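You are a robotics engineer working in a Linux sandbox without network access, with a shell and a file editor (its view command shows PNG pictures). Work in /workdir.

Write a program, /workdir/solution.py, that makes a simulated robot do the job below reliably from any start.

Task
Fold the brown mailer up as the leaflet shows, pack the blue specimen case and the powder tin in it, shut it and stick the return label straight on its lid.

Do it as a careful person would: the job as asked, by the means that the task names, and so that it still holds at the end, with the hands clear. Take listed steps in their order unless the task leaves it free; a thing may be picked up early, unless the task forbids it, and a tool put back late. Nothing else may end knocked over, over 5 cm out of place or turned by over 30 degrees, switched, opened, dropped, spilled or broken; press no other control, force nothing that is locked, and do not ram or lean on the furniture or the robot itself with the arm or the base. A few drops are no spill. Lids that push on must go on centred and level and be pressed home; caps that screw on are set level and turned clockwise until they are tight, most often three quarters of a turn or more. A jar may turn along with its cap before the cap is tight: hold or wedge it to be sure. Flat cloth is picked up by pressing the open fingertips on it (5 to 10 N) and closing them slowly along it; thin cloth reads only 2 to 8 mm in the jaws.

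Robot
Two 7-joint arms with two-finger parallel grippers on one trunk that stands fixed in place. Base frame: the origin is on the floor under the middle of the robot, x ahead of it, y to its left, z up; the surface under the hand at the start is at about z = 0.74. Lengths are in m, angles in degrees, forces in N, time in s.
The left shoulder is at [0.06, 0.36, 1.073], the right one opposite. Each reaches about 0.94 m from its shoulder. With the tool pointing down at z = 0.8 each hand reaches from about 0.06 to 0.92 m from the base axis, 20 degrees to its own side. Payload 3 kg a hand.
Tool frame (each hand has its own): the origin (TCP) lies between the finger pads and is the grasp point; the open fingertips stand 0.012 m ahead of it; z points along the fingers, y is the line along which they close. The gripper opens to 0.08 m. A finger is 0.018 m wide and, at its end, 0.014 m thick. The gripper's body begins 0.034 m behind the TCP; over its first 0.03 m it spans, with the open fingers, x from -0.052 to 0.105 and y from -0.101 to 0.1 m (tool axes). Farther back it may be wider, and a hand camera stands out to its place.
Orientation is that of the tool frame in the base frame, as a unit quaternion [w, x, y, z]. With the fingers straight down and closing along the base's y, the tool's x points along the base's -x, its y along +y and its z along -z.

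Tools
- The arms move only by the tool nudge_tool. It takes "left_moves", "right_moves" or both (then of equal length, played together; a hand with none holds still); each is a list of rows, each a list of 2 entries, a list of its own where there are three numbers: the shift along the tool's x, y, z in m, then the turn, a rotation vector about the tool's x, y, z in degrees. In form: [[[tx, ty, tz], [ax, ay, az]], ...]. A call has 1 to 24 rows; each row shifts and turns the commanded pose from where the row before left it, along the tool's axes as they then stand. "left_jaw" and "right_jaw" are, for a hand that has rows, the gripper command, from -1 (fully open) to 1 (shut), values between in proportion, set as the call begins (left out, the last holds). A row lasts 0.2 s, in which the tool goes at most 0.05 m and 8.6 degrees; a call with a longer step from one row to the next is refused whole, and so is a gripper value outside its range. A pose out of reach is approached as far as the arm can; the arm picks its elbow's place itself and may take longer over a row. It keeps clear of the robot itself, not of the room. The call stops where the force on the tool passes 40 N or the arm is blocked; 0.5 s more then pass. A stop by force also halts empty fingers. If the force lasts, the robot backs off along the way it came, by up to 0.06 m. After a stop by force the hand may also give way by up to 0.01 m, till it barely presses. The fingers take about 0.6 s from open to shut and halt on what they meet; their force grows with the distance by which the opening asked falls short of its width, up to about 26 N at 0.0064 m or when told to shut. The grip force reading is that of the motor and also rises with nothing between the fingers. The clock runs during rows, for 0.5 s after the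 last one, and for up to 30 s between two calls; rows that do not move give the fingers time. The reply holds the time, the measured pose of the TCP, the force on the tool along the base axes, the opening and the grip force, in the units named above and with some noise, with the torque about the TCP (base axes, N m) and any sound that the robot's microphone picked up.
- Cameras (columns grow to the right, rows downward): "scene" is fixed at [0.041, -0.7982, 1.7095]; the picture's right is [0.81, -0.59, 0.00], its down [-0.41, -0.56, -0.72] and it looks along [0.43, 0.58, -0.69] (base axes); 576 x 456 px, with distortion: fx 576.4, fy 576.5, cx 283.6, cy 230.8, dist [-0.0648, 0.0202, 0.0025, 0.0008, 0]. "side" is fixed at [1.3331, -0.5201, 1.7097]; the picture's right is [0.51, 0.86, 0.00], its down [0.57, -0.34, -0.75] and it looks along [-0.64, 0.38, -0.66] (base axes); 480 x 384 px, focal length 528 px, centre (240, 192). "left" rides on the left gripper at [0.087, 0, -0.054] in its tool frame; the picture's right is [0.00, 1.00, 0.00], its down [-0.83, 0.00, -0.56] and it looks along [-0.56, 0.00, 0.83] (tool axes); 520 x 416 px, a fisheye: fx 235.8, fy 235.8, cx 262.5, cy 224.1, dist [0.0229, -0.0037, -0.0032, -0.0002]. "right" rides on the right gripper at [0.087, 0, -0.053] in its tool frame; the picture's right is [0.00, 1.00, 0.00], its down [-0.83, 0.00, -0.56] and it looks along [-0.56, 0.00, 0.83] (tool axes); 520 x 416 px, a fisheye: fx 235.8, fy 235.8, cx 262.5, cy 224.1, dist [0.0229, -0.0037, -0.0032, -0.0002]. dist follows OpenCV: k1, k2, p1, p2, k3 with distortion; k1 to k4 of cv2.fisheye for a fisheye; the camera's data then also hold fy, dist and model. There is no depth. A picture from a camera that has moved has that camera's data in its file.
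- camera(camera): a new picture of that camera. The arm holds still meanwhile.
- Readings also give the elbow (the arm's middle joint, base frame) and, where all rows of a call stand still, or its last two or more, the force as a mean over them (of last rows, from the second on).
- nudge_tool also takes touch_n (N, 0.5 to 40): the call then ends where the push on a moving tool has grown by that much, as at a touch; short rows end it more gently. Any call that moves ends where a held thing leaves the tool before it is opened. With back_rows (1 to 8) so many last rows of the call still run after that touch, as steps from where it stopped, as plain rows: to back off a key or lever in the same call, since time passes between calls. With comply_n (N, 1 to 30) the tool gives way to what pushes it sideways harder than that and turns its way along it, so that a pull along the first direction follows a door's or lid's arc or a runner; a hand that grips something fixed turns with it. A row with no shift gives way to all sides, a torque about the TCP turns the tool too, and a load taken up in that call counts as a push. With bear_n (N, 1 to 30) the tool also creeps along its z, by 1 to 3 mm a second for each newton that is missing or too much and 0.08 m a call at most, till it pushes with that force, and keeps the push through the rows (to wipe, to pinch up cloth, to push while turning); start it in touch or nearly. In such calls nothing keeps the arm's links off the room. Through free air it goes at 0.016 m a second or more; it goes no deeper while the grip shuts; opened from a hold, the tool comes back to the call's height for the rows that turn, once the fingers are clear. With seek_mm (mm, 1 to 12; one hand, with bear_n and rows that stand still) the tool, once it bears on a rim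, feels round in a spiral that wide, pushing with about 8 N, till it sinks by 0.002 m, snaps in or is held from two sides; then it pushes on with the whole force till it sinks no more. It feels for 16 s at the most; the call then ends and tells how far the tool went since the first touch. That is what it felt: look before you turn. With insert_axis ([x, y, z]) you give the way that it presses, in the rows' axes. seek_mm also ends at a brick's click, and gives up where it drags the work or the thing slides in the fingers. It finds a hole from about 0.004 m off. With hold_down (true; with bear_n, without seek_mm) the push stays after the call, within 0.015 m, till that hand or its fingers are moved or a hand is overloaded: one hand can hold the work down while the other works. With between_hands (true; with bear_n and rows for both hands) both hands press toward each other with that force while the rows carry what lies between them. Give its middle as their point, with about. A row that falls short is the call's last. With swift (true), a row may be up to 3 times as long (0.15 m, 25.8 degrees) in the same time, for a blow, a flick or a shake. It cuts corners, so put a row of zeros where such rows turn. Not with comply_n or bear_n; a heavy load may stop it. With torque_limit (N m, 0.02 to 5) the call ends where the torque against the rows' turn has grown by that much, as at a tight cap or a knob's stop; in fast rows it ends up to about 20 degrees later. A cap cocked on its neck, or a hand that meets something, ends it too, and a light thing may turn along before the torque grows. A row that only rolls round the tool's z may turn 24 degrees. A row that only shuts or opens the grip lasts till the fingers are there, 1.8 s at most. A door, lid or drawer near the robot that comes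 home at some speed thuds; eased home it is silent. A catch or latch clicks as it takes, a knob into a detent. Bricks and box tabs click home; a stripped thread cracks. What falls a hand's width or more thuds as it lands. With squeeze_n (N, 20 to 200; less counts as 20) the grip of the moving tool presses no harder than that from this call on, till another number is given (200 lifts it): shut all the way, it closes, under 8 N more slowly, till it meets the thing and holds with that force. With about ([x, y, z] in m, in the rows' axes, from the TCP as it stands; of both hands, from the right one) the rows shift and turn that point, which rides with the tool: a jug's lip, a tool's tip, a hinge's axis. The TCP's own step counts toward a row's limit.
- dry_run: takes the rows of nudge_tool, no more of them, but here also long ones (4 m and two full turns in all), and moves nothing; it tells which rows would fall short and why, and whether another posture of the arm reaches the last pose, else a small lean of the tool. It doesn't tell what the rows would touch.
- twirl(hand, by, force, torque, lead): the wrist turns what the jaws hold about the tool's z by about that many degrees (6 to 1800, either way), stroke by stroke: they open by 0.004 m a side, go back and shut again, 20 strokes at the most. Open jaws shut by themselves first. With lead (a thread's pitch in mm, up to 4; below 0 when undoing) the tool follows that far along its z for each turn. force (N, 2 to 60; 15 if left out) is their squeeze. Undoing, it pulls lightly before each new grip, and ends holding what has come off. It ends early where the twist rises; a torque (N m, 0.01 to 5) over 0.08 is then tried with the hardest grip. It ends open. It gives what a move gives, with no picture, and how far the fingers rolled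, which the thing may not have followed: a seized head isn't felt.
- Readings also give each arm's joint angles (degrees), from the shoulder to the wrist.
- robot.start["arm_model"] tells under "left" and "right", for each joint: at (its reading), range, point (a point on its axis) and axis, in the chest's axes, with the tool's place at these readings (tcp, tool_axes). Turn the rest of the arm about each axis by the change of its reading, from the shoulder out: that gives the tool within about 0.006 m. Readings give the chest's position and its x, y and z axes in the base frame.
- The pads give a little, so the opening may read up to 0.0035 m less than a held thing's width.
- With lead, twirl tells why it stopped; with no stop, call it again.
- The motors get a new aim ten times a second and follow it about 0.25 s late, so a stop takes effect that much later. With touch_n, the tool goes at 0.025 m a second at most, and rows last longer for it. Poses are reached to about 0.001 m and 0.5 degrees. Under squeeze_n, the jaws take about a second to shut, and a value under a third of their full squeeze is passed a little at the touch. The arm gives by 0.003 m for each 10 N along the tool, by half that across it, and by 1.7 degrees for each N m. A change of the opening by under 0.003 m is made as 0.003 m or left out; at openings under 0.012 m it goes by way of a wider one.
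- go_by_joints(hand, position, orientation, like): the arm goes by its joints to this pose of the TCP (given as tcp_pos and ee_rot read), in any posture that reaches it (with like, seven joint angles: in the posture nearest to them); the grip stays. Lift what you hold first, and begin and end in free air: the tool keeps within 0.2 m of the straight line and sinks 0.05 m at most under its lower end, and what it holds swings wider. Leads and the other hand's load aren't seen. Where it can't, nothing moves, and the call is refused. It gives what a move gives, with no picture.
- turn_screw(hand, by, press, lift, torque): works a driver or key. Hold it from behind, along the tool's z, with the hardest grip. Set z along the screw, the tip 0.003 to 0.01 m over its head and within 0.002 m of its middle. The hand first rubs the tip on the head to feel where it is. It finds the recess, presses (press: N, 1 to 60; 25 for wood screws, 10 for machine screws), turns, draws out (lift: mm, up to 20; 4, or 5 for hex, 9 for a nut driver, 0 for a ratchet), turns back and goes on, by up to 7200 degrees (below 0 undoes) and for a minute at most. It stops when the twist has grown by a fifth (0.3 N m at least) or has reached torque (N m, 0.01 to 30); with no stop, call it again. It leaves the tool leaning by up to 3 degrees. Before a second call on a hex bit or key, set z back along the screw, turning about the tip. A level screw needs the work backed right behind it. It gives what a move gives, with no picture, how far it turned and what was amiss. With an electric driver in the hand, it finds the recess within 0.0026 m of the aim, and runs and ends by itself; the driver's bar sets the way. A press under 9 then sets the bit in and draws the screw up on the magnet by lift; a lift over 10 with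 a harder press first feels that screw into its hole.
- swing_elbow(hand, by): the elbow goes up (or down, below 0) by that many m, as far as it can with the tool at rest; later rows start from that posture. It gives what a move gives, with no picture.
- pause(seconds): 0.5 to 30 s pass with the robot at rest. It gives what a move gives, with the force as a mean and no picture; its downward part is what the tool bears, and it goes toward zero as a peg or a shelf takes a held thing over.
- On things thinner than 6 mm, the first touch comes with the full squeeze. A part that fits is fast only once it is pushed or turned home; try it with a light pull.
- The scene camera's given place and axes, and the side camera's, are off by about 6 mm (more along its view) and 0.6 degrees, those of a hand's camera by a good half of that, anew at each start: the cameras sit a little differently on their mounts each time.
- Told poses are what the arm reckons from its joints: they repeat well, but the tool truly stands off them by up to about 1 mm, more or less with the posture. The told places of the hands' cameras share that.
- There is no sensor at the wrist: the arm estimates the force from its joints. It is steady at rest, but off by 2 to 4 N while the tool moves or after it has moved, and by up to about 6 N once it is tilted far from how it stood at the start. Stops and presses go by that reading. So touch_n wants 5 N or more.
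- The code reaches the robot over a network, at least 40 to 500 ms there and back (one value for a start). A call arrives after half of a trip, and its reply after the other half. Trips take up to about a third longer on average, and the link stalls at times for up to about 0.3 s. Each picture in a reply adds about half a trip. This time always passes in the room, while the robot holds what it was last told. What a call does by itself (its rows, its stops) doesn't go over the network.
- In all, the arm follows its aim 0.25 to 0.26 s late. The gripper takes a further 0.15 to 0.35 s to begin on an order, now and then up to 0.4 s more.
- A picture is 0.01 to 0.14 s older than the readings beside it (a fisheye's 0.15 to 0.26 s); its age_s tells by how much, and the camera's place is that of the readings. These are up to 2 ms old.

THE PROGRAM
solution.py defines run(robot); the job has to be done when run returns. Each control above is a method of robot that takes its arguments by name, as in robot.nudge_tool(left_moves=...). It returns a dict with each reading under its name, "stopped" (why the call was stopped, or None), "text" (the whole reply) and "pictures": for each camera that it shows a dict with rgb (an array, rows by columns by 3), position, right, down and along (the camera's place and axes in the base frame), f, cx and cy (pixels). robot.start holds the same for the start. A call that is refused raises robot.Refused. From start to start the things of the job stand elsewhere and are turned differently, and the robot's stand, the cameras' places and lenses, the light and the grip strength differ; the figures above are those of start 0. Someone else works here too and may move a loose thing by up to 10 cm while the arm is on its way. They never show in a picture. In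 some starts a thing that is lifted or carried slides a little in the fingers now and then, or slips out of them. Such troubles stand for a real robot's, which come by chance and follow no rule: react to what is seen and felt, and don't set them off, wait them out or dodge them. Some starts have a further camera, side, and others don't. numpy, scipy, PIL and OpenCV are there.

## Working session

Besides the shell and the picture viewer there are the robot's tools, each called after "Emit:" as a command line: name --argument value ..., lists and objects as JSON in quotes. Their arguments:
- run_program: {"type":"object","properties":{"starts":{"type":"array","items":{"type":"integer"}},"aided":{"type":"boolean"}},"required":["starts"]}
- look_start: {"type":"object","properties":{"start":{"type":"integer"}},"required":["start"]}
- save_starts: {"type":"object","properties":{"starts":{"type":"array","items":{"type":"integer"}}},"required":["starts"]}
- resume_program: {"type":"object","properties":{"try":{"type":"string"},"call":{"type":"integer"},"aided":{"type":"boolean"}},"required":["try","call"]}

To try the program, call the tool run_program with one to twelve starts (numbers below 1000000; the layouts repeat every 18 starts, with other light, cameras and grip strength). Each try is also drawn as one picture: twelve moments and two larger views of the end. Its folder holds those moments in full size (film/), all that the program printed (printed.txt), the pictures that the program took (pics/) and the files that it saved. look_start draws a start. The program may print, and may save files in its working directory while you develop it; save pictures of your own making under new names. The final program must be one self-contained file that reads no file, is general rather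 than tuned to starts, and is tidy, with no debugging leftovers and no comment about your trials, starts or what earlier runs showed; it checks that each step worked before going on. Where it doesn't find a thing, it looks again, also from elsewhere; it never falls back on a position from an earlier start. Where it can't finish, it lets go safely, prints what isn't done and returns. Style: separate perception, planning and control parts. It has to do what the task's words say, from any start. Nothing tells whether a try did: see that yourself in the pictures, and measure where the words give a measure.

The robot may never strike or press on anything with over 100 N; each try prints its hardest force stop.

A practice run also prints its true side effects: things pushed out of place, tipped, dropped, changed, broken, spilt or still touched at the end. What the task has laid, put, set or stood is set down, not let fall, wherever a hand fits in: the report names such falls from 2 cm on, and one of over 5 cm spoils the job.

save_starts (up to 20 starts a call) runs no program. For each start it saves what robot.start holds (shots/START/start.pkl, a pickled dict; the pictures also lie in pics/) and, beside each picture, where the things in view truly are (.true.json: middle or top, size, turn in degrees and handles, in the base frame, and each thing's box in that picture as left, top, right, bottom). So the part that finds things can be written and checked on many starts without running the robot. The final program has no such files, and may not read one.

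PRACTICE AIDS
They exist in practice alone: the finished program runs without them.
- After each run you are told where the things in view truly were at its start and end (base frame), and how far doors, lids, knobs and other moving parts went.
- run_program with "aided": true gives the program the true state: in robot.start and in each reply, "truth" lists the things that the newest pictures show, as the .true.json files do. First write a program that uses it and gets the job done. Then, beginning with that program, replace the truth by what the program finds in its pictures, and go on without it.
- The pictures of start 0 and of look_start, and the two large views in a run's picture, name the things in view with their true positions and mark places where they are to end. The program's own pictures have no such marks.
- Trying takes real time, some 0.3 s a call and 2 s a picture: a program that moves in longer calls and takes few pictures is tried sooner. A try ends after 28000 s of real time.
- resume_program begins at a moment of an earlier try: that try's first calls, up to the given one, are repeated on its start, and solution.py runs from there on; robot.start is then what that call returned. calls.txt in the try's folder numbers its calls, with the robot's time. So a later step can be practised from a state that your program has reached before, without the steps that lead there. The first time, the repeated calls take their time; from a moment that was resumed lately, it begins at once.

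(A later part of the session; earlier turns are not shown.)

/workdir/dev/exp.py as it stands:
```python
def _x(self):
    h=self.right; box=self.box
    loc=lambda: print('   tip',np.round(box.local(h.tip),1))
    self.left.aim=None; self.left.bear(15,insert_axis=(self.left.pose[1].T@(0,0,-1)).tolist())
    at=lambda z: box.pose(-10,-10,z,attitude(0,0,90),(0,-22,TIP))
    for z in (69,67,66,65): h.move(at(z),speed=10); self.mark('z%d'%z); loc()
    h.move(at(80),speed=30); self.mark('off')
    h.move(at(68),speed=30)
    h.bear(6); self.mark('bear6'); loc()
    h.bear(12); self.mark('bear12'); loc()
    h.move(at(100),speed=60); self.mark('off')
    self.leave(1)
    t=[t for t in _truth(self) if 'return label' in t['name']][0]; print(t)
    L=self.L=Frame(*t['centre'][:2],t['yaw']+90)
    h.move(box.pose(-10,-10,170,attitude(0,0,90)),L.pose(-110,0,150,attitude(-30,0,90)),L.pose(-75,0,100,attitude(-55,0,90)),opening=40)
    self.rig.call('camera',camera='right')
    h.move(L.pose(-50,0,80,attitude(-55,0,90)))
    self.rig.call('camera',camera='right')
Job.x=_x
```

View /workdir/runs/039_start0/film.png

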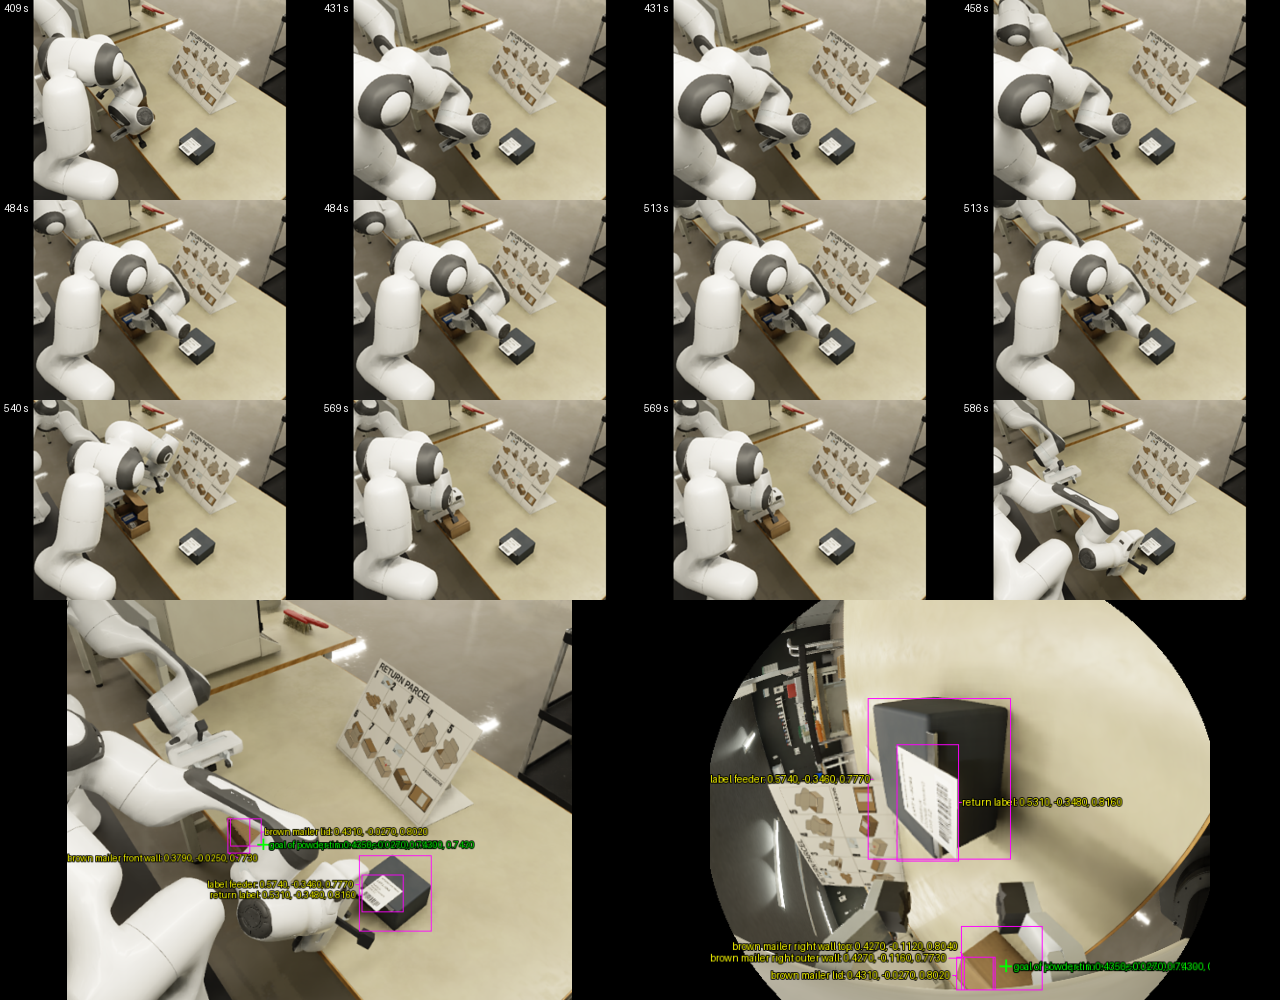

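```bash
cd /workdir; ls; wc -l dev/*.py; cat b.sh; cat lt.sh
```

```text
b.sh
dev
lt.sh
pics
runs
shots
solution.py
st
start0
v
   37 dev/aid.py
   47 dev/ctl0.py
   23 dev/e1.py
   44 dev/e2.py
   15 dev/e3.py
   35 dev/e4.py
   23 dev/e5.py
   27 dev/e6.py
   20 dev/e7.py
    9 dev/e8.py
   19 dev/exp.py
   49 dev/geo.py
   15 dev/lt.py
  196 dev/p_ctl.py
  274 dev/p_job.py
  194 dev/sim.py
   16 dev/t1.py
   23 dev/x0.py
 1066 total
#!/bin/bash
# b.sh 'step;step' : aided build
cd /workdir
(cat dev/p_ctl.py dev/p_job.py dev/aid.py dev/exp.py; cat <<EOT


def run(robot):
    j=Job(robot)
    if robot.start['clock']>1:
        j.box=j.locate(); j.site=Frame(.42,-.02,0)
        for h in (j.left,j.right): h.loaded=h.width<12 and h.width>1
    try:
        for s in """$1""".split(';'):
            if '=' in s and '(' not in s.split('=')[0]: exec(s)
            else: eval('j.'+s+('' if '(' in s else '()'))
    except Trouble as e:
        print('TROUBLE',e,j.rig.last['text'][:400]); j.mark('trouble')
EOT
) > solution.py
#!/bin/bash
cd /workdir; python3 dev/lt.py "$@" 2>&1 | cut -c1-190
```

```bash
cd /workdir; cat dev/p_ctl.py
```

```text
import math
import re

import cv2
import numpy as np
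from scipy.spatial.transform import Rotation

TABLE = 0.74
LEFT, RIGHT = 1, -1
TIP = 12.2
STILL = [[[0, 0, 0], [0, 0, 0]]]
DOWN = np.array([[-1., 0, 0], [0, 1, 0], [0, 0, -1]])


def turn(axis, degrees):
    return Rotation.from_euler(axis, degrees, degrees=True).as_matrix()


def sin(degrees):
    return math.sin(math.radians(degrees))


def cos(degrees):
    return math.cos(math.radians(degrees))


def sweep(first, last, step=8.0):
    return np.linspace(first, last, int(abs(last - first) / step) + 2)


def attitude(lean_u=0.0, lean_v=0.0, yaw=0.0):
    """Tool axes with the wrist leaning toward +u and +v; at yaw 0 the camera is on the -u side."""
    return turn('y', lean_u) @ turn('x', -lean_v) @ turn('z', yaw) @ DOWN


class Frame:
    """A frame on the table, used in mm: u ahead, v to the left, z up."""

    def __init__(self, x, y, yaw):
        self.origin = np.array([x, y, TABLE])
        self.yaw = yaw
        self.axes = turn('z', yaw)

    def point(self, u, v, z=0.0):
        return self.origin + self.axes @ np.array([u, v, z]) / 1000

    def local(self, point):
        return (np.asarray(point) - self.origin) @ self.axes * 1000

    def pose(self, u, v, z, axes=DOWN, at=(0, 0, TIP)):
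        """The tool pose that puts the tool's point `at` on (u, v, z)."""
        axes = self.axes @ axes
        return self.point(u, v, z) - axes @ np.array(at) / 1000, axes


class Trouble(Exception):
    """A step did not work."""


class Hand:
    def __init__(self, rig, side):
        self.rig, self.side = rig, side
        self.name = 'left' if side == LEFT else 'right'
        self.aim = None
        self.loaded = self.carrying = False

    def reading(self, key):
        return self.rig.last[f'{self.name}_{key}']

    @property
    def pose(self):
        w, x, y, z = self.reading('ee_rot')
        return np.array(self.reading('tcp_pos')), Rotation.from_quat([x, y, z, w]).as_matrix()

    @property
    def tip(self):
        place, axes = self.pose
        return place + axes[:, 2] * TIP / 1000

    @property
    def width(self):
        return self.reading('gripper_width') * 1000

    @property
    def force(self):
        return np.array(self.reading('ft_force'))

    @property
    def start(self):
        """Where the next rows begin: under load the commanded pose is not the measured one."""
        return self.aim if self.loaded and self.aim else self.pose

    def lean_and_yaw(self, axes):
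        """Splits an attitude so that going between two never winds the wrist past its end."""
        lean = Rotation.align_vectors([-axes[:, 2]], [(0, 0, 1)])[0]
        flat = lean.inv().as_matrix() @ axes @ DOWN
        yaw = math.atan2(flat[1, 0], flat[0, 0])
        if self.side == LEFT and yaw > 0.75 * math.pi:
            yaw -= 2 * math.pi
        return np.append(lean.as_rotvec(), yaw)

    def rows(self, way, speed):
        place, axes = self.start
        rows, legs = [], []
        for leg, (goal, goal_axes) in enumerate(way):
            first, last = self.lean_and_yaw(axes), self.lean_and_yaw(goal_axes)
            count = max(1, math.ceil(np.linalg.norm(goal - place) * 5000 / speed))
            while True:
                steps = np.linspace(first, last, count + 1)
                turns = (Rotation.from_rotvec(steps[:, :3]) * Rotation.from_rotvec(steps[:, 3:] * (0, 0, 1))
                         * Rotation.from_matrix(DOWN))
                spins = (turns[:-1].inv() * turns[1:]).as_rotvec(degrees=True)
                if np.linalg.norm(spins, axis=1).max() < 8.5:
                    break
                count += 1
            shifts = turns[:-1].inv().apply((goal - place) / count)
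            rows += np.stack([shifts, spins], axis=1).tolist()
            legs += [leg] * count
            place, axes = goal, goal_axes
        return rows, legs

    def play(self, way, speed, options):
        rows, legs = self.rows(way, speed)
        self.aim = None
        for first in range(0, len(rows), 24):
            stop = self.rig.call('nudge_tool', **{f'{self.name}_moves': rows[first:first + 24]}, **options)['stopped']
            if stop and 'touch_n' in options and 'as much as' in stop:
                return True
            if stop and 'left the tool' in stop and not self.carrying:
                row = first + int(re.search(r'row (\d+)', stop)[1]) - 1
                return self.play(way[legs[row]:], speed, options)
            if stop:
                raise Trouble(f'the {self.name} hand was {stop}')
        return False

    def move(self, *way, speed=230, opening=None, unload=False, **options):
        """Goes through the poses at up to `speed` mm/s; tells whether a touch ended the move."""
        if opening is not None:
            options[f'{self.name}_jaw'] = 1 - opening / 40
        if self.play(way, speed, options):
            return True
        self.loaded = self.loaded and not unload
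        if not self.loaded and self.miss(way[-1]) > 6:
            self.play(way[-1:], min(speed, 80), {})
        if self.miss(way[-1]) > (15 if self.loaded else 6):
            raise Trouble(f'the {self.name} hand fell {self.miss(way[-1]):.0f} mm short')
        self.aim = way[-1]
        return False

    def miss(self, goal):
        return np.linalg.norm(self.pose[0] - goal[0]) * 1000

    def shifted(self, shift):
        place, axes = self.start
        return place + np.array(shift) / 1000, axes

    def backed(self, distance):
        return self.shifted(-distance * self.start[1][:, 2])

    def raised(self, z):
        """The present pose with the TCP at least z mm over the table."""
        return self.shifted((0, 0, max(5, z - (self.start[0][2] - TABLE) * 1000)))

    def jaws(self, opening, **options):
        self.rig.call('nudge_tool', **{f'{self.name}_moves': STILL * 3, f'{self.name}_jaw': 1 - opening / 40}, **options)

    def grip(self, **options):
        self.jaws(0, **options)
        self.loaded = True

    def bear(self, force, rows=10, **options):
        """Creeps on till it pushes with that force."""
        self.aim = None
        self.rig.call('nudge_tool', **{f'{self.name}_moves': STILL * rows}, bear_n=force, **options)

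    def press(self, force, reach=16):
        """Feels its way down and stays pressing with about that force."""
        if not self.move(self.shifted((0, 0, -reach)), speed=15, touch_n=6):
            raise Trouble(f'the {self.name} hand felt nothing under it')
        self.loaded = True
        self.move(self.shifted((0, 0, -max(force - 4, 0) / 3.4)), speed=20)


class Rig:
    def __init__(self, robot):
        self.robot = robot
        self.last = dict(robot.start)
        self.hand = {side: Hand(self, side) for side in (LEFT, RIGHT)}

    def call(self, tool, **arguments):
        reply = getattr(self.robot, tool)(**arguments)
        self.last.update(reply)
        return reply

    def wait(self, seconds):
        self.call('pause', seconds=seconds)
```

```bash
cd /workdir; cat dev/p_job.py; cat dev/aid.py; cat dev/exp.py
```

```text
HALF, WALL, SIDE, EAR_V = 51.5, 62.8, 88.3, 85.0
MID = 1.5


def front_grip(box, wall, base=0.0, v=-55.0, reach=45.0, slack=0.0):
    """Pose of a hand that holds the front wall, with wall and base raised to these angles."""
    radius = 2 * HALF + slack
    u = HALF - radius * cos(base) - reach * cos(wall)
    z = MID + radius * sin(base) + reach * sin(wall)
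    return box.pose(u, v, z, attitude(wall - 90, 0, 90), (0, 0, 0))


def swung(box, pose, u, by):
    """A pose turned about the crease at u; above 0 it goes toward the lid."""
    spin = box.axes @ turn('y', by) @ box.axes.T
    hinge = box.point(u, 0, MID)
    return hinge + spin @ (pose[0] - hinge), spin @ pose[1]


def between(a, b, t):
    x, y, _ = a.origin + t * (b.origin - a.origin)
    return Frame(x, y, a.yaw + t * (b.yaw - a.yaw))


class Job:
    edge, site_y = .365, -.02
    def __init__(self, robot):
        self.rig = Rig(robot)
        self.left, self.right = self.rig.hand[LEFT], self.rig.hand[RIGHT]

    def take_front_wall(self):
        """Slides the blank till its front wall overhangs the table, grips that and sets the blank square."""
        left, right = self.left, self.right
        box = self.locate()
        self.site = Frame(self.edge + .055, self.site_y, 0)
        self.grip_v = -55.0
        right.move((np.array([.42, self.site_y - .27, TABLE + .25]), attitude(0, 0, 45)))
        for _ in range(6):
            tcp = box.point(-88, self.grip_v)
            shift = np.array([self.edge - .036 - tcp[0], self.site.origin[1] - box.origin[1], 0]) * 1000
            near = abs(shift[0]) < 12 and abs(shift[1]) < 30
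            u, v = (150, 0) if near else (70, 0)
            left.move(box.pose(u, v, 60), box.pose(u, v, 12), opening=70, speed=200)
            left.press(12)
            if near:
                break
            shift *= min(1.25, 200 / np.linalg.norm(shift))
            left.move(left.shifted(shift), speed=60, bear_n=20)
            left.move(left.raised(60), unload=True)
            box = self.locate(); self.mark('drag')
        grip, axes = front_grip(box, 35)
        right.move(box.pose(-150, -55, 110, attitude(0, 0, 90)), (grip + box.axes @ (-.04, 0, .03), axes), opening=80)
        right.move((grip + box.axes @ (-.03, 0, -.01), axes), (grip + (0, 0, -.005), axes), (grip, axes), speed=100)
        right.grip(); self.mark('grip')
        left.move(left.raised(120), unload=True)
        right.move(*[front_grip(between(box, self.site, t), 35) for t in np.linspace(0, 1, 8)], speed=100); self.mark('placed')

    def back_wall(self):
        box = self.site
        left, right = self.left, self.right
        hold = attitude(20, 0, -179)
        left.move(box.pose(120, 150, 130, attitude(0, 0, -120)), box.pose(178, 82, 80, hold), box.pose(178, 82, 12, hold, (9, 0, TIP)), opening=60)
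        left.press(20); self.mark('hold')
        way = lambda first, last: [front_grip(box, min(95, a + 35), a, slack=-5 * min(1, a / 60)) for a in sweep(first, last, 6)]
        right.move(*way(0, 60), speed=100); self.mark('60')
        right.move(*way(60, 130), speed=100); right.move(*way(130, 142), speed=25); self.rig.wait(2); self.mark('143')
        right.move(*way(142, 80), speed=100); self.mark('80')
        left.move(left.backed(50), box.pose(150, 240, 170, attitude(0, 0, -135)), box.pose(50, 300, 200, attitude(0, 0, -90)), unload=True)
        right.move(*way(80, 0), speed=100); self.mark('0')

    def front_wall(self):
        box = self.locate()
        left, right = self.left, self.right
        hold = attitude(0, 0, -90)
        left.move(box.pose(0, 190, 120, hold), box.pose(0, 190, 11, hold), opening=60)
        left.press(25); self.mark('hold')
        right.move(*[front_grip(box, a) for a in sweep(35, 88)], speed=100); self.mark('88')
        right.jaws(80)
        right.move(right.shifted((-20, 0, 70)), box.pose(-125, -35, 90), box.pose(-125, -35, 24), unload=True)
        right.jaws(0); self.mark('behind')
        way = [box.pose(-HALF - 48 * cos(a) - 2 * sin(a), -35, MID + 48 * sin(a) - 2 * cos(a), DOWN, (-9, 0, TIP)) for a in sweep(35, 141, 6)]
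        right.move(*way[:-4], speed=100)
        right.move(*way[-4:], speed=20); self.rig.wait(2); self.mark('143')
        right.move(*way[-6:5:-2], box.pose(-100, -35, 45), box.pose(-110, -35, 120), speed=120)
        self.mark('free')

    def hold_front(self, side, lean=35, v=60, z=53, tilt=0):
        box = self.box = self.locate()
        hand = self.rig.hand[side]
        axes = attitude(-tilt, lean * side, -90 * side)
        grip = box.pose(-HALF - z * sin(tilt), v * side, z, axes, (0, 0, 0))
        above = grip[0] + box.axes @ (-.010, 0, .045), axes
        hand.move(hand.raised(150), (above[0] + (0, 0, .05), axes), above, opening=50, unload=True)
        hand.move(grip, speed=150)
        hand.grip()
        hand.move(hand.shifted((0, 0, -3)), speed=20); self.mark('holding')

    def ears(self, side):
        box = self.box
        hand = self.rig.hand[side]
        axes = attitude(0, 45 * side, 90 * side)

        def at(end, fold, z, radius=38, gap=0):
            off = 1.5 + gap
            u = end * (HALF + (4 if end > 0 else 2) - radius * sin(fold) + off * cos(fold))
            v = side * (EAR_V + radius * cos(fold) + off * sin(fold))
            edge = 40 + 12 * (np.clip((fold - 70) / 40, 0, 1) if end > 0 else np.clip((110 - fold) / 40, 0, 1))
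            return box.pose(u, v, z, axes, (9, -side * edge, TIP))
        hand.move(hand.raised(120), box.pose(-120, 190 * side, 130, axes), at(-1, 0, 50, 38, 25), opening=80, unload=True)
        way = lambda first, last: [at(-1, a, 35 + max(0, a - 90) * .3) for a in sweep(first, last, 10)]
        hand.move(at(-1, 0, 35, 38, 10), *way(0, 150), speed=100); self.rig.wait(2); self.mark('150')
        hand.move(*way(150, 90), box.pose(-30, 170 * side, 50, axes), at(1, 0, 21, 70, 20), at(1, 0, 21, 38, 20), speed=150)
        hand.move(*[at(1, a, 21) for a in sweep(0, 110, 10)], speed=100); self.mark('110')
        hand.move(at(1, 90, 21), hand.shifted((0, 60 * side, 10)), hand.shifted((-20, 100 * side, 70)), speed=150); self.mark('ears')

    def tuck(self, side, top=155, wall=65, lean=25):
        box = self.box
        hand = self.rig.hand[side]

        def at(fold, z=26, gap=0):
            off = 1.5 + gap
            return box.pose(wall - 38 * sin(fold) + off * cos(fold), side * (EAR_V + 38 * cos(fold) + off * sin(fold)), z,
                            attitude(-lean, 0, 0), (9 * np.clip((90 - fold) / 25, -1, 1), -side * 56, TIP))
        hand.move(at(60, 100, 20), at(60, 60, 20), opening=80); self.mark('by')
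        hand.move(at(60, gap=20), *[at(a) for a in sweep(60, top, 10)], speed=100); self.rig.wait(2); self.mark('top')
        hand.move(*[at(a) for a in sweep(top, 90, 15)], at(85, gap=15), at(85, 100, 25), speed=150); self.mark('tucked')

    def let_go(self, side):
        hand = self.rig.hand[side]
        hand.jaws(40)
        hand.move(hand.raised(120), hand.shifted((-20, 160 * side, 90)), unload=True)

    def lift_side(self, side, lean):
        box = self.box
        hand, holder = self.rig.hand[side], self.rig.hand[-side]
        axes = attitude(0, 45 * side, 90 * side)
        at = lambda v, z: box.pose(-36, v * side, z, axes, (9, -side * 47, TIP))
        held = holder.start
        hand.move(hand.raised(120), at(236, 110), at(236, 60), opening=80)
        holder.move(*[swung(box, held, HALF, a) for a in (6, 12, 18, 24)], speed=100)
        hand.move(at(236, 18), at(202, 18), at(196, 45), speed=120); self.mark('under')
        holder.move(*[swung(box, held, HALF, a) for a in (18, 12, 6, 0)], swung(box, held, -HALF, -lean), speed=80)
        arc = lambda radius, first, last: [at(SIDE + radius * cos(a) + 1.5 * sin(a), radius * sin(a)) for a in sweep(first, last, 10)]
        hand.move(*arc(112, 25, 50), *arc(106, 55, 68), speed=100); self.mark('68')
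        hand.move(*arc(85, 66, 66), *arc(52, 64, 64), speed=100); self.mark('low')
        hand.move(*arc(52, 66, 89), speed=70); self.rig.wait(1.5); self.mark('up')
        hand.move(at(140, 40), at(200, 70), at(220, 130), speed=150); self.mark('back')

    def brace(self, roll=0.5):
        hand = self.left
        box = self.box = self.locate()
        axes = attitude(roll, 88, 90)
        at = lambda u, v, z: box.pose(u, v, z, axes, (-9.2, 0, TIP))
        lean = 90 - self.angles['back wall']
        corner = lambda lean: np.array([HALF + 60 * sin(lean) - 23 * cos(lean), 0, MID + 60 * cos(lean) + 23 * sin(lean)])
        u = corner(lean)[0] - 31
        hand.move(at(0, 190, 110), at(u, 130, 71), at(u, 80, 71), opening=45); self.mark('near')
        hand.move(at(u, 80, 58), speed=15, touch_n=6); self.mark('touch'); print(np.round(box.local(hand.pose[0]), 1))
        hand.loaded = True
        down = (hand.pose[1].T @ (0, 0, -1)).tolist()
        way = [hand.shifted(box.axes @ (corner(a) - corner(lean))) for a in np.linspace(lean, 0, 15)]
        still = [[[0, 0, 0], [0, 0, 0]]] * 3
        self.rig.call('nudge_tool', left_moves=still + hand.rows(way, 100)[0] + still, bear_n=14, insert_axis=down); self.mark('drag')
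        self.rig.call('nudge_tool', left_moves=still * 3, bear_n=22, insert_axis=down); self.mark('press'); print(np.round(box.local(hand.pose[0]), 1))

    def roll_side(self, side):
        box = self.box
        hand = self.rig.hand[side]
        at = lambda v, z, lean, opening: box.pose(-12, v * side, z, attitude(0, lean * side), (0, side * opening / 2, TIP))
        hand.move(hand.raised(150), at(255, 110, 45, 55), at(250, 45, 45, 55), opening=55)
        hand.move(at(130, 48, 45, 55), speed=100); self.mark('half')
        hand.move(at(90, 48, 45, 55), speed=60); self.mark('over')
        before = 55
        for v, z, lean, opening in ((90.5, 42, 30, 55), (90.5, 34, 15, 42), (90.5, 28, 6, 28), (90.5, 24, 0, 22)):
            hand.move(at(v, z, lean, opening), opening=before, speed=40)
            before = opening
        self.mark('22')
        for _ in range(5):
            hand.move(at(90, 27, 0, 10), opening=0, speed=6); self.mark('pinch')
            if hand.width < 9.9:
                hand.bear(30); self.mark('bear')
                hand.jaws(20)
                hand.bear(30); self.mark('palm'); print(np.round(box.local(hand.tip), 1))
                if box.local(hand.tip)[2] < 21:
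                    break
            hand.jaws(30)
            hand.move(at(90, 24, 0, 10), speed=40); self.mark('again')
        hand.move(hand.raised(130), unload=True); self.mark('rolled')

    def unbrace(self):
        hand = self.left
        hand.aim = None
        hand.move(hand.shifted((0, 0, 14)), hand.shifted((0, 70, 25)), hand.shifted((0, 110, 70)), unload=True, speed=120); self.mark('unbraced')

    def pack(self, name, v):
        hand = self.left
        box = self.box = self.locate()
        item = self.item(name)
        off = 9 if 'case' in name else 0
        hand.move(hand.raised(130), box.pose(-20, 260, 120), item.pose(-off, 0, 120), item.pose(-off, 0, 40), opening=80, unload=True)
        hand.move(item.pose(-off, 0, 9), speed=60)
        hand.grip(); self.mark('picked')
        hand.move(item.pose(-off, 0, 110), box.pose(-20, 260, 110), box.pose(-15, v, 100), box.pose(-7, v, 60), unload=True, speed=180)
        hand.move(box.pose(-7, v, 22), speed=50); self.mark('in')
        hand.jaws(hand.width + 5)
        hand.move(box.pose(-7, v, 130), speed=150); self.mark('packed')

    def hold_side(self, side):
        """Presses the box to the table by the top of a side wall."""
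        hand = self.rig.hand[side]
        box = self.box = self.locate()
        at = lambda v, z: box.pose(-7, v * side, z, attitude(0, 86 * side, 90 * side), (-9, 0, TIP))
        hand.move(hand.raised(130), box.pose(-20, 230 * side, 130, hand.pose[1]), at(200, 130), at(130, 80), at(83, 76), opening=50, unload=True)
        hand.press(16); self.mark('pressing'); print(np.round(box.local(hand.tip), 1))

    def wing(self, side):
        hand = self.rig.hand[side]
        box = self.box
        axes = attitude(0, 72 * side, 90 * side)

        def at(fold, radius=42, gap=0):
            off = 1.5 + gap
            edge = 39 - 14 * np.clip((fold - 75) / 30, 0, 1)
            return box.pose(HALF - radius * sin(fold) + off * cos(fold), side * (76.8 + radius * cos(fold) + off * sin(fold)), 120,
                            axes, (0, side * edge, TIP))
        hand.move(hand.raised(150), box.pose(-20, 200 * side, 160, axes), box.pose(100, 170 * side, 150, axes), opening=50, unload=True)
        hand.move(at(0, gap=15), *[at(a) for a in sweep(0, 140, 10)], speed=100); self.mark('140')
        hand.move(box.pose(HALF - 1.5, side * 46, 120, axes), speed=50)
        hand.grip(); self.rig.wait(2); self.mark('pinched')

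    def leave(self, side):
        hand = self.rig.hand[side]
        if hand.width < 20:
            hand.move(hand.shifted((-26, 0, 0)), opening=80, speed=45)
        else:
            hand.move(hand.shifted((0, 0, 12)), speed=100)
        hand.move(hand.shifted((0, 50 * side, 5)), hand.shifted((0, 110 * side, 50)), unload=True); self.mark('left')

    def flap(self, top=130):
        hand = self.left
        box = self.box

        def at(fold, radius=38, gap=0):
            off = 1.5 + gap
            return box.pose(HALF - radius * sin(fold) + off * cos(fold), 76, 164.3 + radius * cos(fold) + off * sin(fold),
                            DOWN, (9 * np.clip((90 - fold) / 15, -1, 1), 0, TIP))
        hand.move(box.pose(40, 170, 250), at(0, 85, 15), opening=80, unload=True)
        hand.move(at(0, 38, 12), *[at(a) for a in sweep(0, top, 10)], speed=100); self.rig.wait(2); self.mark('flap')
        hand.move(*[at(a, gap=4) for a in sweep(top, 70, 15)], box.pose(0, 76, 240), box.pose(40, 190, 240), speed=150); self.mark('flap')

    def shut(self, opening=44):
        hand = self.right
        box = self.box

        def at(lid, flap, lean, lift=0):
            """The pose in which one fingertip lies on the lid and the other on the flap, at these angles."""
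            along = lambda a: np.array([-sin(a), cos(a)])
            across = np.array([-cos(lean), sin(lean)])
            corner = np.array([HALF, 64.3]) + 100 * along(lid)
            on_lid, on_flap = corner + 1.5 * along(lid - 90), corner + 1.5 * along(lid + flap - 90)
            a, b = np.linalg.solve(np.column_stack([along(lid), along(lid + flap)]), opening * across + on_lid - on_flap)
            u, z = on_lid - a * along(lid) + opening / 2 * across + lift * along(-lean)
            return box.pose(u, -10, z, attitude(lean, 0, 90))
        keys = np.array([(0, 62, 40), (20, 72, 24), (35, 92, 6), (45, 112, -8), (58, 116, -16), (68, 112, -20)])
        way = lambda a, b: [at(*key) for key in np.linspace(a, b, 4)[1:]]
        hand.move(hand.raised(230), at(*keys[0], 70), at(*keys[0], 25), opening=opening, unload=True)
        for a, b in zip(keys, keys[1:]):
            hand.move(*way(a, b), speed=50); self.mark('%d/%d' % tuple(b[:2]))
        top = lambda lid, lean: box.pose(HALF - 62 * sin(lid) + 1.5 * cos(lid), -10, 64.3 + 62 * cos(lid) + 1.5 * sin(lid), attitude(lean, 0, 90), (0, -opening / 2, TIP))
        hand.move(top(72, -5), top(80, 0), top(86, 0), speed=40); self.mark('86')
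        hand.move(top(90, 0), speed=10); self.rig.wait(1); self.mark('90')
        hand.move(hand.raised(150), unload=True); self.mark('shut')


def truth_frame(T):
    T={t['name'].replace('brown mailer ',''):t for t in T}
    m=T['brown mailer']; c=m['centre']; a=m['yaw']+90
    l=T.get('left outer wall'); r=T.get('right outer wall')
    if l and r:
        d=np.array(l['pivot'])-r['pivot']; a=np.degrees(np.arctan2(-d[0],d[1]))
    return Frame(c[0],c[1],a),{k:t['now'] for k,t in T.items() if 'now' in t},T
def _truth(self):
    T={}
    for c in getattr(self,'aidcams',('side',)):
        T.update({t['name']:t for t in self.rig.call('camera',camera=c)['truth']})
    return list(T.values())
def _locate(self):
    box,A,self.T=truth_frame(_truth(self)); self.angles={**getattr(self,'angles',{}),**A}; return box
def _mark(self,tag,**kw):
    r=self.rig.robot
    if type(r).__name__=='Sim':
        r.report(tag)
        for k in VIEWS: r.shot(tag,**{**k,**kw})
    else:
        box,A,T=truth_frame(_truth(self)); m=T['brown mailer']; L=self.rig.last; self.angles={**getattr(self,'angles',{}),**A}
        print('%-8s t%.0f'%(tag,L['clock']),m['centre'],'%.1f'%box.yaw,'tilt',m['tilt'],' '.join('%s=%.0f'%(''.join(w[0] for w in k.split()),a) for k,a in A.items() if abs(a)>2.5),'F',*[np.round(h.force).astype(int) for h in (self.left,self.right)],'w %.1f %.1f'%(self.left.width,self.right.width))
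def _item(self,name):
    t=[t for t in _truth(self) if name in t['name']][0]
    return Frame(*t['centre'][:2],(t['yaw']+90)%180-90 if 'case' in name else 0)
Job.item=_item
VIEWS=[dict()]
Job.locate=_locate; Job.mark=_mark
_call=Rig.call
def _call2(self,tool,**k):
    r=_call(self,tool,**k)
    for l in r['text'].split('\n'):
        if l.strip() and not l.startswith(('left_','right_','left joints','right joints','taken','clock','chest','stopped','picture','Picture')): print('   *',tool[:5],l[:150])
    return r
Rig.call=_call2
def _x(self):
    h=self.right; box=self.box
    loc=lambda: print('   tip',np.round(box.local(h.tip),1))
    self.left.aim=None; self.left.bear(15,insert_axis=(self.left.pose[1].T@(0,0,-1)).tolist())
    at=lambda z: box.pose(-10,-10,z,attitude(0,0,90),(0,-22,TIP))
    for z in (69,67,66,65): h.move(at(z),speed=10); self.mark('z%d'%z); loc()
    h.move(at(80),speed=30); self.mark('off')
    h.move(at(68),speed=30)
    h.bear(6); self.mark('bear6'); loc()
    h.bear(12); self.mark('bear12'); loc()
    h.move(at(100),speed=60); self.mark('off')
    self.leave(1)
    t=[t for t in _truth(self) if 'return label' in t['name']][0]; print(t)
    L=self.L=Frame(*t['centre'][:2],t['yaw']+90)
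    h.move(box.pose(-10,-10,170,attitude(0,0,90)),L.pose(-110,0,150,attitude(-30,0,90)),L.pose(-75,0,100,attitude(-55,0,90)),opening=40)
    self.rig.call('camera',camera='right')
    h.move(L.pose(-50,0,80,attitude(-55,0,90)))
    self.rig.call('camera',camera='right')
Job.x=_x
```

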